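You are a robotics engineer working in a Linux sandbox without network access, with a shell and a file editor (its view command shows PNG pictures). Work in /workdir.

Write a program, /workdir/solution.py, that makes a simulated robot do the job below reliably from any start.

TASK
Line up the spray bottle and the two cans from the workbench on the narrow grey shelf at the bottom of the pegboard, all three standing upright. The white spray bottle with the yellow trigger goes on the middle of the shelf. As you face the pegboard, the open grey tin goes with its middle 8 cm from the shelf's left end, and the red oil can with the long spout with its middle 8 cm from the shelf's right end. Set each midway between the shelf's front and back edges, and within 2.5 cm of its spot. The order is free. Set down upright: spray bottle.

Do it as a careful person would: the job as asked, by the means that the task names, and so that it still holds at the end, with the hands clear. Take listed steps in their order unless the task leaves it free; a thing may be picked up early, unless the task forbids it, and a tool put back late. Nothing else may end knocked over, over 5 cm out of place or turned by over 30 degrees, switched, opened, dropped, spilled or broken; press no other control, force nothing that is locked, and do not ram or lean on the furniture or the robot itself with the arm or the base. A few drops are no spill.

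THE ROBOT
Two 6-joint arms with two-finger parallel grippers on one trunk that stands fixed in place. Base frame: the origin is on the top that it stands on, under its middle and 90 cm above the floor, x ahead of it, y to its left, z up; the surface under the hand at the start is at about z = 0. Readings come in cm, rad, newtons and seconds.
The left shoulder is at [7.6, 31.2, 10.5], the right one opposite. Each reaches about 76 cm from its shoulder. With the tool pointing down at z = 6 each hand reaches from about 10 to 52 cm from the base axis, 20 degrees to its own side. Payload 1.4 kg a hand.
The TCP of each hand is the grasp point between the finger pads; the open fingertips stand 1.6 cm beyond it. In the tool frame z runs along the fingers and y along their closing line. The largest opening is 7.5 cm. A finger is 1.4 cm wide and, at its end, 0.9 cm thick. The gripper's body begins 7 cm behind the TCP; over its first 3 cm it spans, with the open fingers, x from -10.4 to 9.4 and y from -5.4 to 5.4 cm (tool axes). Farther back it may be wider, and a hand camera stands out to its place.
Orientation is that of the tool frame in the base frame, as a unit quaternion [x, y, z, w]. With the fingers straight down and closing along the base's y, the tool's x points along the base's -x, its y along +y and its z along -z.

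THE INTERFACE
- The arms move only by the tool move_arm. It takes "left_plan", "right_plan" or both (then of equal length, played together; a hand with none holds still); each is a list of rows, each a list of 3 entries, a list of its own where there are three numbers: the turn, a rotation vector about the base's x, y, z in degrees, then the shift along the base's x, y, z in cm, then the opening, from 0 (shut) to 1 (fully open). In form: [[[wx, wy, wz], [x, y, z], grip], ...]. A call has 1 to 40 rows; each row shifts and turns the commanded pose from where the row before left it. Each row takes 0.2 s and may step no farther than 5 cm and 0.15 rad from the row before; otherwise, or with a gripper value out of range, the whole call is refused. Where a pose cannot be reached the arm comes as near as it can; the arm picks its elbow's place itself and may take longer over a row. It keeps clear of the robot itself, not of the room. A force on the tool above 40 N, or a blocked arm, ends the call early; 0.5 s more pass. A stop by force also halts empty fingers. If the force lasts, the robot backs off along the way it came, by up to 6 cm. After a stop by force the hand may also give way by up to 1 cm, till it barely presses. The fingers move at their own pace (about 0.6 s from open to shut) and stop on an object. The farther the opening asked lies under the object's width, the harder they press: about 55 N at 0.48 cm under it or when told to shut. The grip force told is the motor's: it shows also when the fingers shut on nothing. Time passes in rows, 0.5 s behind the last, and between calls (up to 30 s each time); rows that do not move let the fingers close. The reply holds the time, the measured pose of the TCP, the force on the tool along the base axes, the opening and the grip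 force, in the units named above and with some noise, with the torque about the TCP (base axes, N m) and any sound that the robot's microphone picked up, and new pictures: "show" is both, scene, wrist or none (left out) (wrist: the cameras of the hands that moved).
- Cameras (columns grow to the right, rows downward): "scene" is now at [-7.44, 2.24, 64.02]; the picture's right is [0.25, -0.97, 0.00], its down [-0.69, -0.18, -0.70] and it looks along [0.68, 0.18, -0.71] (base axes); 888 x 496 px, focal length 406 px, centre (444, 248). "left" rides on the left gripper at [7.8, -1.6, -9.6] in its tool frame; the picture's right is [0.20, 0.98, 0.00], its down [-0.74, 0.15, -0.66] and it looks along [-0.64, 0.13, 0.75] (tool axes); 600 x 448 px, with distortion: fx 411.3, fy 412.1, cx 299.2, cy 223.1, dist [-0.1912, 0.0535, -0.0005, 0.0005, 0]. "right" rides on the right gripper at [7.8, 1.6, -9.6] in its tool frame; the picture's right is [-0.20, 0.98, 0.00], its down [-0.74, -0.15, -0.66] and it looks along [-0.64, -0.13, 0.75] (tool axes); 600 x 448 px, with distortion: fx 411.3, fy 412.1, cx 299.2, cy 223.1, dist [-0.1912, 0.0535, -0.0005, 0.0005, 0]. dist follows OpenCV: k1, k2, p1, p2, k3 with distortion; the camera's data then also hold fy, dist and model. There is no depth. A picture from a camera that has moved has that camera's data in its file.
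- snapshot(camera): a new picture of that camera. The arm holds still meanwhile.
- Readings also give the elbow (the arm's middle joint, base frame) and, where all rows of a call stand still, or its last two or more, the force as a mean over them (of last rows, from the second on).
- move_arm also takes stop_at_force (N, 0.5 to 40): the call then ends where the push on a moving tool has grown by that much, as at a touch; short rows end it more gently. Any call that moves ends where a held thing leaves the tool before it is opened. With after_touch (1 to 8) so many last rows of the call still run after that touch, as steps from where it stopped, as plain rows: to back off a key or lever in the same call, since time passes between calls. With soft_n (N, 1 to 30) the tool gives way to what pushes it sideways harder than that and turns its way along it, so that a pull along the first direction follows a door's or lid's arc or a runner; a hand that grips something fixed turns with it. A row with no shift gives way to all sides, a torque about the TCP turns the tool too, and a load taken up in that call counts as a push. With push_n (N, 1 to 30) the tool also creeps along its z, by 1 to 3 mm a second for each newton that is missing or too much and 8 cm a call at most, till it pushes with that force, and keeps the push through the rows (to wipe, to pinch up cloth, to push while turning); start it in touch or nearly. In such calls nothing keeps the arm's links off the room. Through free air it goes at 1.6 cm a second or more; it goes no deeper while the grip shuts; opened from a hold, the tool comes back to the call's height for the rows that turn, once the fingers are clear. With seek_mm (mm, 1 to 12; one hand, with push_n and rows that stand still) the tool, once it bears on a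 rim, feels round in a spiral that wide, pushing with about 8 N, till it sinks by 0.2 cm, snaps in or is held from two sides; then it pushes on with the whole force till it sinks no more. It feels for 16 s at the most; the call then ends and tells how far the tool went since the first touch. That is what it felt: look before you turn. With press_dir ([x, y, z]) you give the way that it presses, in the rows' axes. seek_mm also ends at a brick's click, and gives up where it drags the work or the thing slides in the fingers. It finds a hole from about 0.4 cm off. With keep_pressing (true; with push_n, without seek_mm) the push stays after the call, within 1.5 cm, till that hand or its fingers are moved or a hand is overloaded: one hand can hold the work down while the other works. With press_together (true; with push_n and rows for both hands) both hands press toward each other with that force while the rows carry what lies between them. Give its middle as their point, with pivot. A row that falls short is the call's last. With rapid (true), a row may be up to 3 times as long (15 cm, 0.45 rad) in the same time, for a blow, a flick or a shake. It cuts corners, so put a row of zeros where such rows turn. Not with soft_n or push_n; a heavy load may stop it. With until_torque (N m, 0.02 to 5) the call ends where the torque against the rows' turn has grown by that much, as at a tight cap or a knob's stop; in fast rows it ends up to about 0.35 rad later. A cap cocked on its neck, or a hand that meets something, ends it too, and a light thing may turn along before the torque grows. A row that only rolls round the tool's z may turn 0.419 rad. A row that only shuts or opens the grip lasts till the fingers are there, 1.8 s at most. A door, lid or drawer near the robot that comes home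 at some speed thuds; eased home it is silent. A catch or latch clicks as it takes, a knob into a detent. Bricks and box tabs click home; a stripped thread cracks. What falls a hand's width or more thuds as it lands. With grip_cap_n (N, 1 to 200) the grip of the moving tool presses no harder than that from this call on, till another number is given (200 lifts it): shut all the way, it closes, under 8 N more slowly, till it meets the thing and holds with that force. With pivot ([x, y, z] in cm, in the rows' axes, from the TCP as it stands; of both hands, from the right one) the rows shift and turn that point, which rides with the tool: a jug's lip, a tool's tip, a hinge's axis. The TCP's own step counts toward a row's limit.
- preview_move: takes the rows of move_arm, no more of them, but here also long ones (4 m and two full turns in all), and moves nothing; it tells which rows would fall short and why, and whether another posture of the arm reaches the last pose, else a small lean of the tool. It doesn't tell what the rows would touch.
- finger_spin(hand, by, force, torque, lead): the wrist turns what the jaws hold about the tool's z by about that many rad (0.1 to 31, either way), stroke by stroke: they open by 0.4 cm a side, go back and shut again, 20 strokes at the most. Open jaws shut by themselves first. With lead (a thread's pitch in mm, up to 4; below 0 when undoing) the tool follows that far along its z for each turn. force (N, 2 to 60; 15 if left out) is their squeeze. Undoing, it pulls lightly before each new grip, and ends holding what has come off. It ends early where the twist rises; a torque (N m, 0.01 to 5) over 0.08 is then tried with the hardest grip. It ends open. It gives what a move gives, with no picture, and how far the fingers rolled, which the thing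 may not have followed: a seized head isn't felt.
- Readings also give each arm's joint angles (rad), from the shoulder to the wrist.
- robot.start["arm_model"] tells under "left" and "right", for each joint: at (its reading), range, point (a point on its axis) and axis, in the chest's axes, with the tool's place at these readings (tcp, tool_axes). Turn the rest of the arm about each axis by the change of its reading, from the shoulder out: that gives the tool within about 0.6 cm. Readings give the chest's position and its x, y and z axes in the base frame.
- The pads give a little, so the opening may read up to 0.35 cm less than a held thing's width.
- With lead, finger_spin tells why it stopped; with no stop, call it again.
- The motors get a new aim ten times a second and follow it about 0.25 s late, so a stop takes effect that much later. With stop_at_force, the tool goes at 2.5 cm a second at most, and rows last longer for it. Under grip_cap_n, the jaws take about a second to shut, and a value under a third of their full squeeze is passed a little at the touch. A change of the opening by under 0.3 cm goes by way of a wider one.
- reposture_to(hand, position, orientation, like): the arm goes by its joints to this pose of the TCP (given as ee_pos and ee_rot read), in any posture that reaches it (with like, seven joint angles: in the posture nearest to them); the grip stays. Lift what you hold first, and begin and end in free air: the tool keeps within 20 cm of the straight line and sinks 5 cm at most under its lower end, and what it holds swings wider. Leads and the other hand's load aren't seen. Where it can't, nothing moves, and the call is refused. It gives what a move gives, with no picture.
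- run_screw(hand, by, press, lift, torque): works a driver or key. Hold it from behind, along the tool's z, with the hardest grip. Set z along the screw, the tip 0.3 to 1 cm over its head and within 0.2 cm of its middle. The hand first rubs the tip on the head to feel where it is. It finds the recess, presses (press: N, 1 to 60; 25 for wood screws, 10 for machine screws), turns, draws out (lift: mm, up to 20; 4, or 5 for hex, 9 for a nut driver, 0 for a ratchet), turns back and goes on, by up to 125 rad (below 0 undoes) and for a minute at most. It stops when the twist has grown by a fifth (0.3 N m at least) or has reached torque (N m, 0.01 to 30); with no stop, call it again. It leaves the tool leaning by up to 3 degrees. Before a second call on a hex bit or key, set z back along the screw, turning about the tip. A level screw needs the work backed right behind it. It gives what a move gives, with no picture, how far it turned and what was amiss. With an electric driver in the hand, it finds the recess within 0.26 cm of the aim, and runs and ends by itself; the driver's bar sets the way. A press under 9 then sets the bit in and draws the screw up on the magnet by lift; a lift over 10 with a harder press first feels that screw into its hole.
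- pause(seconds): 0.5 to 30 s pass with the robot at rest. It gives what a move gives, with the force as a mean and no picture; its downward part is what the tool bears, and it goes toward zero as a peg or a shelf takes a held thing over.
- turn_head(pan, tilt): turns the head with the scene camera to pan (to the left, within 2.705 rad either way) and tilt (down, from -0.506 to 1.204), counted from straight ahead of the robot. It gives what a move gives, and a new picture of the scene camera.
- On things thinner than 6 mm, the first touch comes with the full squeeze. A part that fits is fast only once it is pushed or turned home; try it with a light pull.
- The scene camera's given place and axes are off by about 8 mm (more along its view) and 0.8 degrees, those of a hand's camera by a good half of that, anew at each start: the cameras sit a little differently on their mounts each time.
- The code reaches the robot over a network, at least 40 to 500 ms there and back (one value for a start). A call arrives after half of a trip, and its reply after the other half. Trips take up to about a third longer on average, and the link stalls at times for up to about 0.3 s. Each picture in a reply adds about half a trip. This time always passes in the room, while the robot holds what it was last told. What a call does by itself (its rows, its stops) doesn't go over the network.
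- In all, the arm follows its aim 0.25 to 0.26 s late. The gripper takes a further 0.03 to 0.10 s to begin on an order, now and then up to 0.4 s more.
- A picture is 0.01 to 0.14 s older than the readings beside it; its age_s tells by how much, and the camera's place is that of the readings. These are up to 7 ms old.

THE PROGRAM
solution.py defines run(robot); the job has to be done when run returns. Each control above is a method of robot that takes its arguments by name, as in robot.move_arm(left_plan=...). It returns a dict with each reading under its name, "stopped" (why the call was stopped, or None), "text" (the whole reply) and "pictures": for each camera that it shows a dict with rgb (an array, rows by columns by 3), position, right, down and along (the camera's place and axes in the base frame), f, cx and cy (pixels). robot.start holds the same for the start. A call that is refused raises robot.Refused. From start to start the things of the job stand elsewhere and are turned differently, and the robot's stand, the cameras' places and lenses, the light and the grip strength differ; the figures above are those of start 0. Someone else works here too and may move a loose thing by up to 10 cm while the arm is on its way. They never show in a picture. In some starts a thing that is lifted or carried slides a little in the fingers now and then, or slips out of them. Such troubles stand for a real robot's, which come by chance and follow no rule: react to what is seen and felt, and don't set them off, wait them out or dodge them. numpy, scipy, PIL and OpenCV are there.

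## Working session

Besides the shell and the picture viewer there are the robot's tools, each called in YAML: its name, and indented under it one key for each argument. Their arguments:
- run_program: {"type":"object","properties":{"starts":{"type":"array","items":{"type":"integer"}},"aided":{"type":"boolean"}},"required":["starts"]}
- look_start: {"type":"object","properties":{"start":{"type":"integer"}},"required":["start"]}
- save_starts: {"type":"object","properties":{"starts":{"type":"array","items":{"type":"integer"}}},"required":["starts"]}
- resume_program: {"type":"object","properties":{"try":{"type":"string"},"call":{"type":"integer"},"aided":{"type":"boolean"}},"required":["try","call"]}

Start 0 reads:
t: 0.0
left_ee_pos: [23.89, 46.16, 12.56]
left_ee_rot: [-0.002, 1.0, -0.001, 0.002]
left_contact_force: [0.0, -0.7, -0.5]
left_ft_torque: [0.0, 0.01, -0.01]
left_grip_width: 7.52
left_grasp_force: 0.0
left_joint angles: [-0.63, 0.01, 0.0, 1.813, 1.316, 1.567, -0.627]
left_elbow: [7.97, 31.14, 36.79]
right_ee_pos: [30.91, -29.74, 12.56]
right_ee_rot: [0.001, 1.0, 0.002, 0.004]
right_contact_force: [0.2, 0.4, -1.2]
right_ft_torque: [0.04, -0.04, 0.0]
right_grip_width: 7.5
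right_grasp_force: 0.1
right_joint angles: [0.005, 0.072, 0.0, 1.747, 1.314, 1.567, 0.009]
right_elbow: [9.88, -30.05, 36.78]
chest position: [0.01, 0.01, 10.52]
chest axes: [[1.0, 0.0, 0.0], [0.0, 1.0, 0.0], [0.0, 0.0, 1.0]]
head pan, tilt: [0.255, 0.789]
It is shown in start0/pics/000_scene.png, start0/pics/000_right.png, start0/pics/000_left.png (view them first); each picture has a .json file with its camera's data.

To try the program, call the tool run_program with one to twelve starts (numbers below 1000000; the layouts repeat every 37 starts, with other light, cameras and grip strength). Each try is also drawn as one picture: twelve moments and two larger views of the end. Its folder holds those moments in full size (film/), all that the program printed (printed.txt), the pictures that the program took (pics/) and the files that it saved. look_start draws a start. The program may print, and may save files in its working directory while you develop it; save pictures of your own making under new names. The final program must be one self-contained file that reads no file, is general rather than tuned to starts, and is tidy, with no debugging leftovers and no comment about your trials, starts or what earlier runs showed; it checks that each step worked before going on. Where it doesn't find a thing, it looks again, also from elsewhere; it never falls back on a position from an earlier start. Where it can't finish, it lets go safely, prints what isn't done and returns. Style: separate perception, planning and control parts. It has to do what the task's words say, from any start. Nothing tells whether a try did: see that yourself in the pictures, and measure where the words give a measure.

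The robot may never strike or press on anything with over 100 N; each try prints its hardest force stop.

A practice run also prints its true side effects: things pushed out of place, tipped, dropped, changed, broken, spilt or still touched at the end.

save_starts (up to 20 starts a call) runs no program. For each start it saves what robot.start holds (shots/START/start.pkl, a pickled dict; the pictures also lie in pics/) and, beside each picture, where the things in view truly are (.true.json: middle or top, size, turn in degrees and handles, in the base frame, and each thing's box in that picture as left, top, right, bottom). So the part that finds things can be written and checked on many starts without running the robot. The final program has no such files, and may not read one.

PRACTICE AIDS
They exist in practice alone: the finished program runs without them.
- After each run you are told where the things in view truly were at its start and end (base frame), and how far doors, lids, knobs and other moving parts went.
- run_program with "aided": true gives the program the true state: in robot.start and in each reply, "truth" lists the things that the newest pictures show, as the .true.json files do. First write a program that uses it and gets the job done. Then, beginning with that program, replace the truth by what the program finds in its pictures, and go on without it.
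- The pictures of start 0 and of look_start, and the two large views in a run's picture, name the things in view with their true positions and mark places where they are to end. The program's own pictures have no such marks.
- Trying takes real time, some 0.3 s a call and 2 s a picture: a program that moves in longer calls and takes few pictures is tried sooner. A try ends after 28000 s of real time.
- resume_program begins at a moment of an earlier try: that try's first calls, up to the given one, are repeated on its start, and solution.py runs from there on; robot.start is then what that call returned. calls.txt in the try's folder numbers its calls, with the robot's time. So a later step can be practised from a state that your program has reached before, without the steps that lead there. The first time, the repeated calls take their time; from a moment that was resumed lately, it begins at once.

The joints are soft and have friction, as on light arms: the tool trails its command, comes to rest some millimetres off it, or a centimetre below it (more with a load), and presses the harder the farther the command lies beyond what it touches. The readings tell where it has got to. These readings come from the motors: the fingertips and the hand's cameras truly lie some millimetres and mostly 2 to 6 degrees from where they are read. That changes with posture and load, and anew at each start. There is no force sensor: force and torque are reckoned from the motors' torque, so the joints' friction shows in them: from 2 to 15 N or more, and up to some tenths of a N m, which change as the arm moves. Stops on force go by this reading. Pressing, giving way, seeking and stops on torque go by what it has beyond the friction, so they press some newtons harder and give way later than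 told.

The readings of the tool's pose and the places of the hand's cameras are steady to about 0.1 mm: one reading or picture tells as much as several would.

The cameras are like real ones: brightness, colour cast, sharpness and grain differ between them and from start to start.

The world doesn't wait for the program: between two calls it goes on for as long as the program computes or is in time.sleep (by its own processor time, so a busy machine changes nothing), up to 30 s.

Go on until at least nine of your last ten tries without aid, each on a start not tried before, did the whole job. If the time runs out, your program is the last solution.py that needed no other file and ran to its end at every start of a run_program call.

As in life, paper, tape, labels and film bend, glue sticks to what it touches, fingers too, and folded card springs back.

```bash
cd /workdir; ls -laR . | head -50; cat start0/pics/*.json; nproc; free -g; python3 -c "import cv2, scipy, numpy; print(cv2.__version__, scipy.__version__, numpy.__version__)"
```

```text
.:
total 16
drwxr-xr-x  4 agent agent 4096 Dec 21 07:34 .
drwxr-xr-x 22 root  root  4096 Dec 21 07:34 ..
drwxr-xr-x  2 agent agent 4096 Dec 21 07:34 pics
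drwxr-xr-x  3 agent agent 4096 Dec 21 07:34 start0

./pics:
total 8
drwxr-xr-x 2 agent agent 4096 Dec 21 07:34 .
drwxr-xr-x 4 agent agent 4096 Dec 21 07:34 ..

./start0:
total 12
drwxr-xr-x 3 agent agent 4096 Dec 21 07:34 .
drwxr-xr-x 4 agent agent 4096 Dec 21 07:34 ..
drwxr-xr-x 2 agent agent 4096 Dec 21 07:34 pics

./start0/pics:
total 1172
drwxr-xr-x 2 agent agent   4096 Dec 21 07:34 .
drwxr-xr-x 3 agent agent   4096 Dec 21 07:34 ..
-rw-r--r-- 1 agent agent    274 Jan  1  1970 000_left.json
-rw-r--r-- 1 agent agent 280459 Jan  1  1970 000_left.png
-rw-r--r-- 1 agent agent    273 Jan  1  1970 000_right.json
-rw-r--r-- 1 agent agent 326005 Jan  1  1970 000_right.png
-rw-r--r-- 1 agent agent    194 Jan  1  1970 000_scene.json
-rw-r--r-- 1 agent agent 567051 Jan  1  1970 000_scene.png
{"position": [16.03, 44.51, 22.23], "right": [-0.2074, 0.9782, -0.0008], "down": [0.7359, 0.1566, 0.6587], "along": [0.6445, 0.136, -0.7524], "f": 411.3, "cx": 299.2, "cy": 223.1, "fy": 412.1, "dist": [-0.1912, 0.0535, -0.0005, 0.0005, 0], "model": "radial", "age_s": 0.109}{"position": [23.08, -28.12, 22.23], "right": [0.2039, 0.979, 0.0057], "down": [0.7334, -0.1567, 0.6615], "along": [0.6484, -0.1307, -0.75], "f": 411.3, "cx": 299.2, "cy": 223.1, "fy": 412.1, "dist": [-0.1912, 0.0535, -0.0005, 0.0005, 0], "model": "radial", "age_s": 0.098}{"position": [-7.44, 2.24, 64.02], "right": [0.2523, -0.9676, 0.0], "down": [-0.6869, -0.1791, -0.7043], "along": [0.6815, 0.1777, -0.7099], "f": 406.2, "cx": 444.0, "cy": 248.0, "age_s": 0.122}2
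               total        used        free      shared  buff/cache   available
Mem:               3           0           3           0           0           3
Swap:              0           0           0
4.12.0 1.16.1 2.3.5
```

View /workdir/start0/pics/000_scene.png

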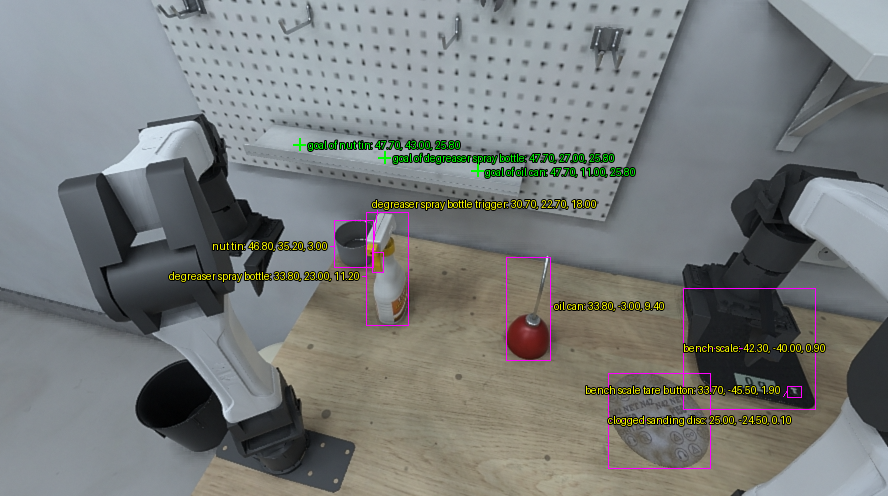

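View /workdir/start0/pics/000_right.png

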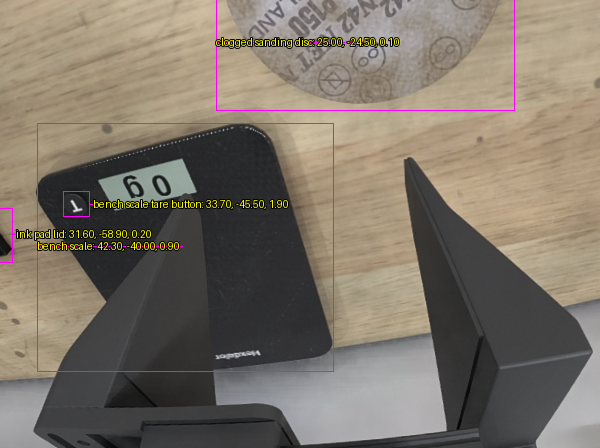

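View /workdir/start0/pics/000_left.png

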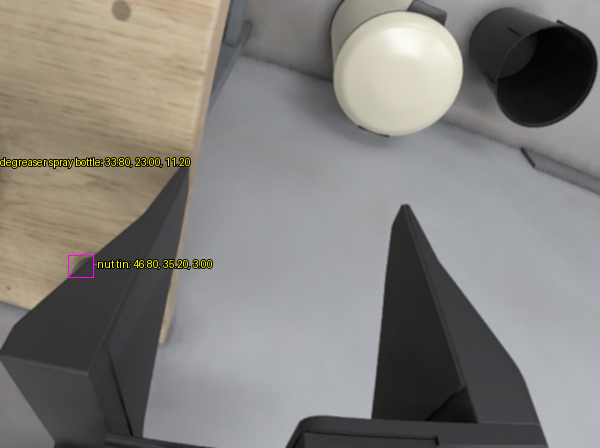

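save_starts:
  starts: [0,1,2,3,4,5,6,7,8,9,10,11,12,13,14,15,16,17,18,19]

```text
shots/0: start.pkl, pics/000_scene.true.json, pics/000_right.true.json, pics/000_left.true.json
shots/1: start.pkl, pics/000_scene.true.json, pics/000_right.true.json, pics/000_left.true.json
shots/2: start.pkl, pics/000_scene.true.json, pics/000_right.true.json, pics/000_left.true.json
shots/3: start.pkl, pics/000_scene.true.json, pics/000_right.true.json, pics/000_left.true.json
shots/4: start.pkl, pics/000_scene.true.json, pics/000_right.true.json, pics/000_left.true.json
shots/5: start.pkl, pics/000_scene.true.json, pics/000_right.true.json, pics/000_left.true.json
shots/6: start.pkl, pics/000_scene.true.json, pics/000_right.true.json, pics/000_left.true.json
shots/7: start.pkl, pics/000_scene.true.json, pics/000_right.true.json, pics/000_left.true.json
shots/8: start.pkl, pics/000_scene.true.json, pics/000_right.true.json, pics/000_left.true.json
shots/9: start.pkl, pics/000_scene.true.json, pics/000_right.true.json, pics/000_left.true.json
shots/10: start.pkl, pics/000_scene.true.json, pics/000_right.true.json, pics/000_left.true.json
shots/11: start.pkl, pics/000_scene.true.json, pics/000_right.true.json, pics/000_left.true.json
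shots/12: start.pkl, pics/000_scene.true.json, pics/000_right.true.json, pics/000_left.true.json
shots/13: start.pkl, pics/000_scene.true.json, pics/000_right.true.json, pics/000_left.true.json
shots/14: start.pkl, pics/000_scene.true.json, pics/000_right.true.json, pics/000_left.true.json
shots/15: start.pkl, pics/000_scene.true.json, pics/000_right.true.json, pics/000_left.true.json
shots/16: start.pkl, pics/000_scene.true.json, pics/000_right.true.json, pics/000_left.true.json
shots/17: start.pkl, pics/000_scene.true.json, pics/000_right.true.json, pics/000_left.true.json
shots/18: start.pkl, pics/000_scene.true.json, pics/000_right.true.json, pics/000_left.true.json
shots/19: start.pkl, pics/000_scene.true.json, pics/000_right.true.json, pics/000_left.true.json
```

```bash
cd /workdir; ls shots/0 shots/0/pics; cat shots/0/pics/000_scene.true.json; echo; python3 -c "
import pickle, numpy as np
s=pickle.load(open('shots/0/start.pkl','rb'))
def show(d,ind=0):
    for k,v in d.items():
        if isinstance(v,dict): print(' '*ind+str(k)); show(v,ind+2)
        elif isinstance(v,np.ndarray): print(' '*ind+str(k),v.shape, v if v.size<20 else '')
        else: print(' '*ind+str(k),repr(v))
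show(s)
"
```

```text
shots/0:
pics
start.pkl

shots/0/pics:
000_left.json
000_left.png
000_left.true.json
000_right.json
000_right.png
000_right.true.json
000_scene.json
000_scene.png
000_scene.true.json
{"time_s": 0.0, "things": [{"name": "degreaser spray bottle", "centre": [33.8, 23.0, 11.2], "size": [9.9, 5.2, 22.5], "yaw": 5.0, "tilt": 0, "foot_top_z": [0.0, 22.5], "box": [366, 212, 408, 325]}, {"name": "pegboard shelf", "top": [47.7, 27.0, 25.8], "size": [47.2, 9.0], "yaw": -90.0}, {"name": "nut tin", "centre": [46.8, 35.2, 3.0], "size": [8.6, 8.6, 6.0], "yaw": 96.0, "tilt": 0, "foot_top_z": [0.0, 6.0], "box": [334, 220, 373, 267]}, {"name": "oil can", "centre": [33.8, -3.0, 9.4], "size": [7.9, 7.8, 18.9], "yaw": -1.0, "tilt": 0, "foot_top_z": [0.0, 18.9], "box": [506, 257, 550, 360]}, {"name": "clogged sanding disc", "centre": [25.0, -24.5, 0.1], "size": [15.0, 15.0, 0.1], "yaw": -60.0, "tilt": 180, "foot_top_z": [0.0, 0.1], "box": [608, 373, 710, 468]}, {"name": "bench scale", "centre": [42.3, -40.0, 0.9], "size": [17.0, 22.0, 1.8], "yaw": -90.0, "tilt": 0, "foot_top_z": [0.0, 1.8], "box": [683, 288, 815, 409]}, {"name": "bench scale tare button", "centre": [33.7, -45.5, 1.9], "handles": [[33.7, -45.5, 2.1]], "moves": "slides", "axis": [0.0, 0.0, -1.0], "now": -0.0, "shut_open": [0.0, 0.2], "box": [787, 386, 801, 397]}, {"name": "degreaser spray bottle trigger", "centre": [30.7, 22.7, 18.0], "handles": [[30.0, 22.6, 17.5]], "moves": "turns", "axis": [0.08, -1.0, 0.0], "pivot": [31.1, 22.7, 20.3], "now": -0.0, "shut_open": [0.0, 20.0], "box": [372, 252, 383, 272]}, {"name": "ink pad lid", "centre": [31.6, -58.9, 0.2], "moves": "turns", "axis": [-1.0, 0.0, 0.0], "pivot": [31.6, -62.5, 0.9], "now": 180.0, "shut_open": [0.0, 180.0]}]}
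stopped None
text 't: 0.0\nleft_ee_pos: [23.89, 46.16, 12.56]\nleft_ee_rot: [-0.002, 1.0, -0.001, 0.002]\nleft_contact_force: [0.0, -0.7, -0.5]\nleft_ft_torque: [0.0, 0.01, -0.01]\nleft_grip_width: 7.52\nleft_grasp_force: 0.0\nleft_joint angles: [-0.63, 0.01, 0.0, 1.813, 1.316, 1.567, -0.627]\nleft_elbow: [7.97, 31.14, 36.79]\nright_ee_pos: [30.91, -29.74, 12.56]\nright_ee_rot: [0.001, 1.0, 0.002, 0.004]\nright_contact_force: [0.2, 0.4, -1.2]\nright_ft_torque: [0.04, -0.04, 0.0]\nright_grip_width: 7.5\nright_grasp_force: 0.1\nright_joint angles: [0.005, 0.072, 0.0, 1.747, 1.314, 1.567, 0.009]\nright_elbow: [9.88, -30.05, 36.78]\nchest position: [0.01, 0.01, 10.52]\nchest axes: [[1.0, 0.0, 0.0], [0.0, 1.0, 0.0], [0.0, 0.0, 1.0]]\nhead pan, tilt: [0.255, 0.789]'
t 0.0
left_ee_pos [23.89, 46.16, 12.56]
left_ee_rot [-0.002, 1.0, -0.001, 0.002]
left_contact_force [0.0, -0.7, -0.5]
left_ft_torque [0.0, 0.01, -0.01]
left_grip_width 7.52
left_grasp_force 0.0
left_joint angles [-0.63, 0.01, 0.0, 1.813, 1.316, 1.567, -0.627]
left_elbow [7.97, 31.14, 36.79]
right_ee_pos [30.91, -29.74, 12.56]
right_ee_rot [0.001, 1.0, 0.002, 0.004]
right_contact_force [0.2, 0.4, -1.2]
right_ft_torque [0.04, -0.04, 0.0]
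right_grip_width 7.5
right_grasp_force 0.1
right_joint angles [0.005, 0.072, 0.0, 1.747, 1.314, 1.567, 0.009]
right_elbow [9.88, -30.05, 36.78]
chest position [0.01, 0.01, 10.52]
chest axes [[1.0, 0.0, 0.0], [0.0, 1.0, 0.0], [0.0, 0.0, 1.0]]
head pan, tilt [0.255, 0.789]
pictures
  scene
    position (3,) [-7.44  2.24 64.02]
    right (3,) [ 0.2523 -0.9676  0.    ]
    down (3,) [-0.6869 -0.1791 -0.7043]
    along (3,) [ 0.6815  0.1777 -0.7099]
    f 406.2
    cx 444.0
    cy 248.0
    age_s 0.122
    rgb (496, 888, 3) 
  right
    position (3,) [ 23.08 -28.12  22.23]
    right (3,) [0.2039 0.979  0.0057]
    down (3,) [ 0.7334 -0.1567  0.6615]
    along (3,) [ 0.6484 -0.1307 -0.75  ]
    f 411.3
    cx 299.2
    cy 223.1
    fy 412.1
    dist (5,) [-0.1912  0.0535 -0.0005  0.0005  0.    ]
    model 'radial'
    age_s 0.098
    rgb (448, 600, 3) 
  left
    position (3,) [16.03 44.51 22.23]
    right (3,) [-2.074e-01  9.782e-01 -8.000e-04]
    down (3,) [0.7359 0.1566 0.6587]
    along (3,) [ 0.6445  0.136  -0.7524]
    f 411.3
    cx 299.2
    cy 223.1
    fy 412.1
    dist (5,) [-0.1912  0.0535 -0.0005  0.0005  0.    ]
    model 'radial'
    age_s 0.109
    rgb (448, 600, 3) 
arm_model
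  left
    at [-0.63024, 0.00977, 0.0, 1.81287, 1.3165, 1.56765, -0.62675]
    range [[-2.58309, 3.01942], [-1.53589, 2.05949], [0.0, 0.0], [0.03491, 3.05433], [-1.53589, 1.53589], [0.03491, 3.10669], [-2.05949, 2.05949]]
    point [[6.0, 30.0, -4.09], [7.62, 31.18, 0.0], [7.62, 31.18, 0.0], [7.83, 31.33, 26.4], [28.2, 46.19, 26.11], [31.41, 48.53, 18.72], [28.23, 46.2, 15.18]]
    axis [[0.0, 0.0, -1.0], [-0.5893, 0.8079, 0.0], [0.0, 0.0, 0.0], [-0.5893, 0.8079, 0.0], [-0.5893, 0.8079, 0.0], [0.8079, 0.5893, 0.0024], [-0.0038, 0.001, 1.0]]
    slides [False, False, False, False, False, False, False]
    tcp [23.88, 46.17, 2.06]
    tool_axes [[-1.0, -0.0034, -0.0038], [-0.0034, 1.0, -0.0011], [0.0038, -0.001, -1.0]]
  right
    at [0.00611, 0.07138, 0.0, 1.7476, 1.31423, 1.56731, 0.00855]
    range [[-2.58309, 3.01942], [-1.53589, 2.05949], [0.0, 0.0], [0.03491, 3.05433], [-1.53589, 1.53589], [0.03491, 3.10669], [-2.05949, 2.05949]]
    point [[6.0, -30.0, -4.09], [8.0, -29.99, 0.0], [8.0, -29.99, 0.0], [9.88, -29.97, 26.34], [35.1, -29.82, 26.14], [39.12, -29.8, 18.77], [35.2, -29.81, 15.21]]
    axis [[0.0, 0.0, 1.0], [-0.0061, 1.0, 0.0], [0.0, 0.0, 0.0], [-0.0061, 1.0, 0.0], [-0.0061, 1.0, 0.0], [-0.9999, -0.0061, -0.0084], [0.0084, 0.0035, -1.0]]
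    slides [False, False, False, False, False, False, False]
    tcp [30.91, -29.75, 2.07]
    tool_axes [[-1.0, 0.0025, -0.0084], [0.0025, 1.0, 0.0035], [0.0084, 0.0035, -1.0]]
```

save_starts:
  starts: [20,21,22,23,24,25,26,27,28,29,30,31,32,33,34,35,36]

```text
shots/20: start.pkl, pics/000_scene.true.json, pics/000_right.true.json, pics/000_left.true.json
shots/21: start.pkl, pics/000_scene.true.json, pics/000_right.true.json, pics/000_left.true.json
shots/22: start.pkl, pics/000_scene.true.json, pics/000_right.true.json, pics/000_left.true.json
shots/23: start.pkl, pics/000_scene.true.json, pics/000_right.true.json, pics/000_left.true.json
shots/24: start.pkl, pics/000_scene.true.json, pics/000_right.true.json, pics/000_left.true.json
shots/25: start.pkl, pics/000_scene.true.json, pics/000_right.true.json, pics/000_left.true.json
shots/26: start.pkl, pics/000_scene.true.json, pics/000_right.true.json, pics/000_left.true.json
shots/27: start.pkl, pics/000_scene.true.json, pics/000_right.true.json, pics/000_left.true.json
shots/28: start.pkl, pics/000_scene.true.json, pics/000_right.true.json, pics/000_left.true.json
shots/29: start.pkl, pics/000_scene.true.json, pics/000_right.true.json, pics/000_left.true.json
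shots/30: start.pkl, pics/000_scene.true.json, pics/000_right.true.json, pics/000_left.true.json
shots/31: start.pkl, pics/000_scene.true.json, pics/000_right.true.json, pics/000_left.true.json
shots/32: start.pkl, pics/000_scene.true.json, pics/000_right.true.json, pics/000_left.true.json
shots/33: start.pkl, pics/000_scene.true.json, pics/000_right.true.json, pics/000_left.true.json
shots/34: start.pkl, pics/000_scene.true.json, pics/000_right.true.json, pics/000_left.true.json
shots/35: start.pkl, pics/000_scene.true.json, pics/000_right.true.json, pics/000_left.true.json
shots/36: start.pkl, pics/000_scene.true.json, pics/000_right.true.json, pics/000_left.true.json
```

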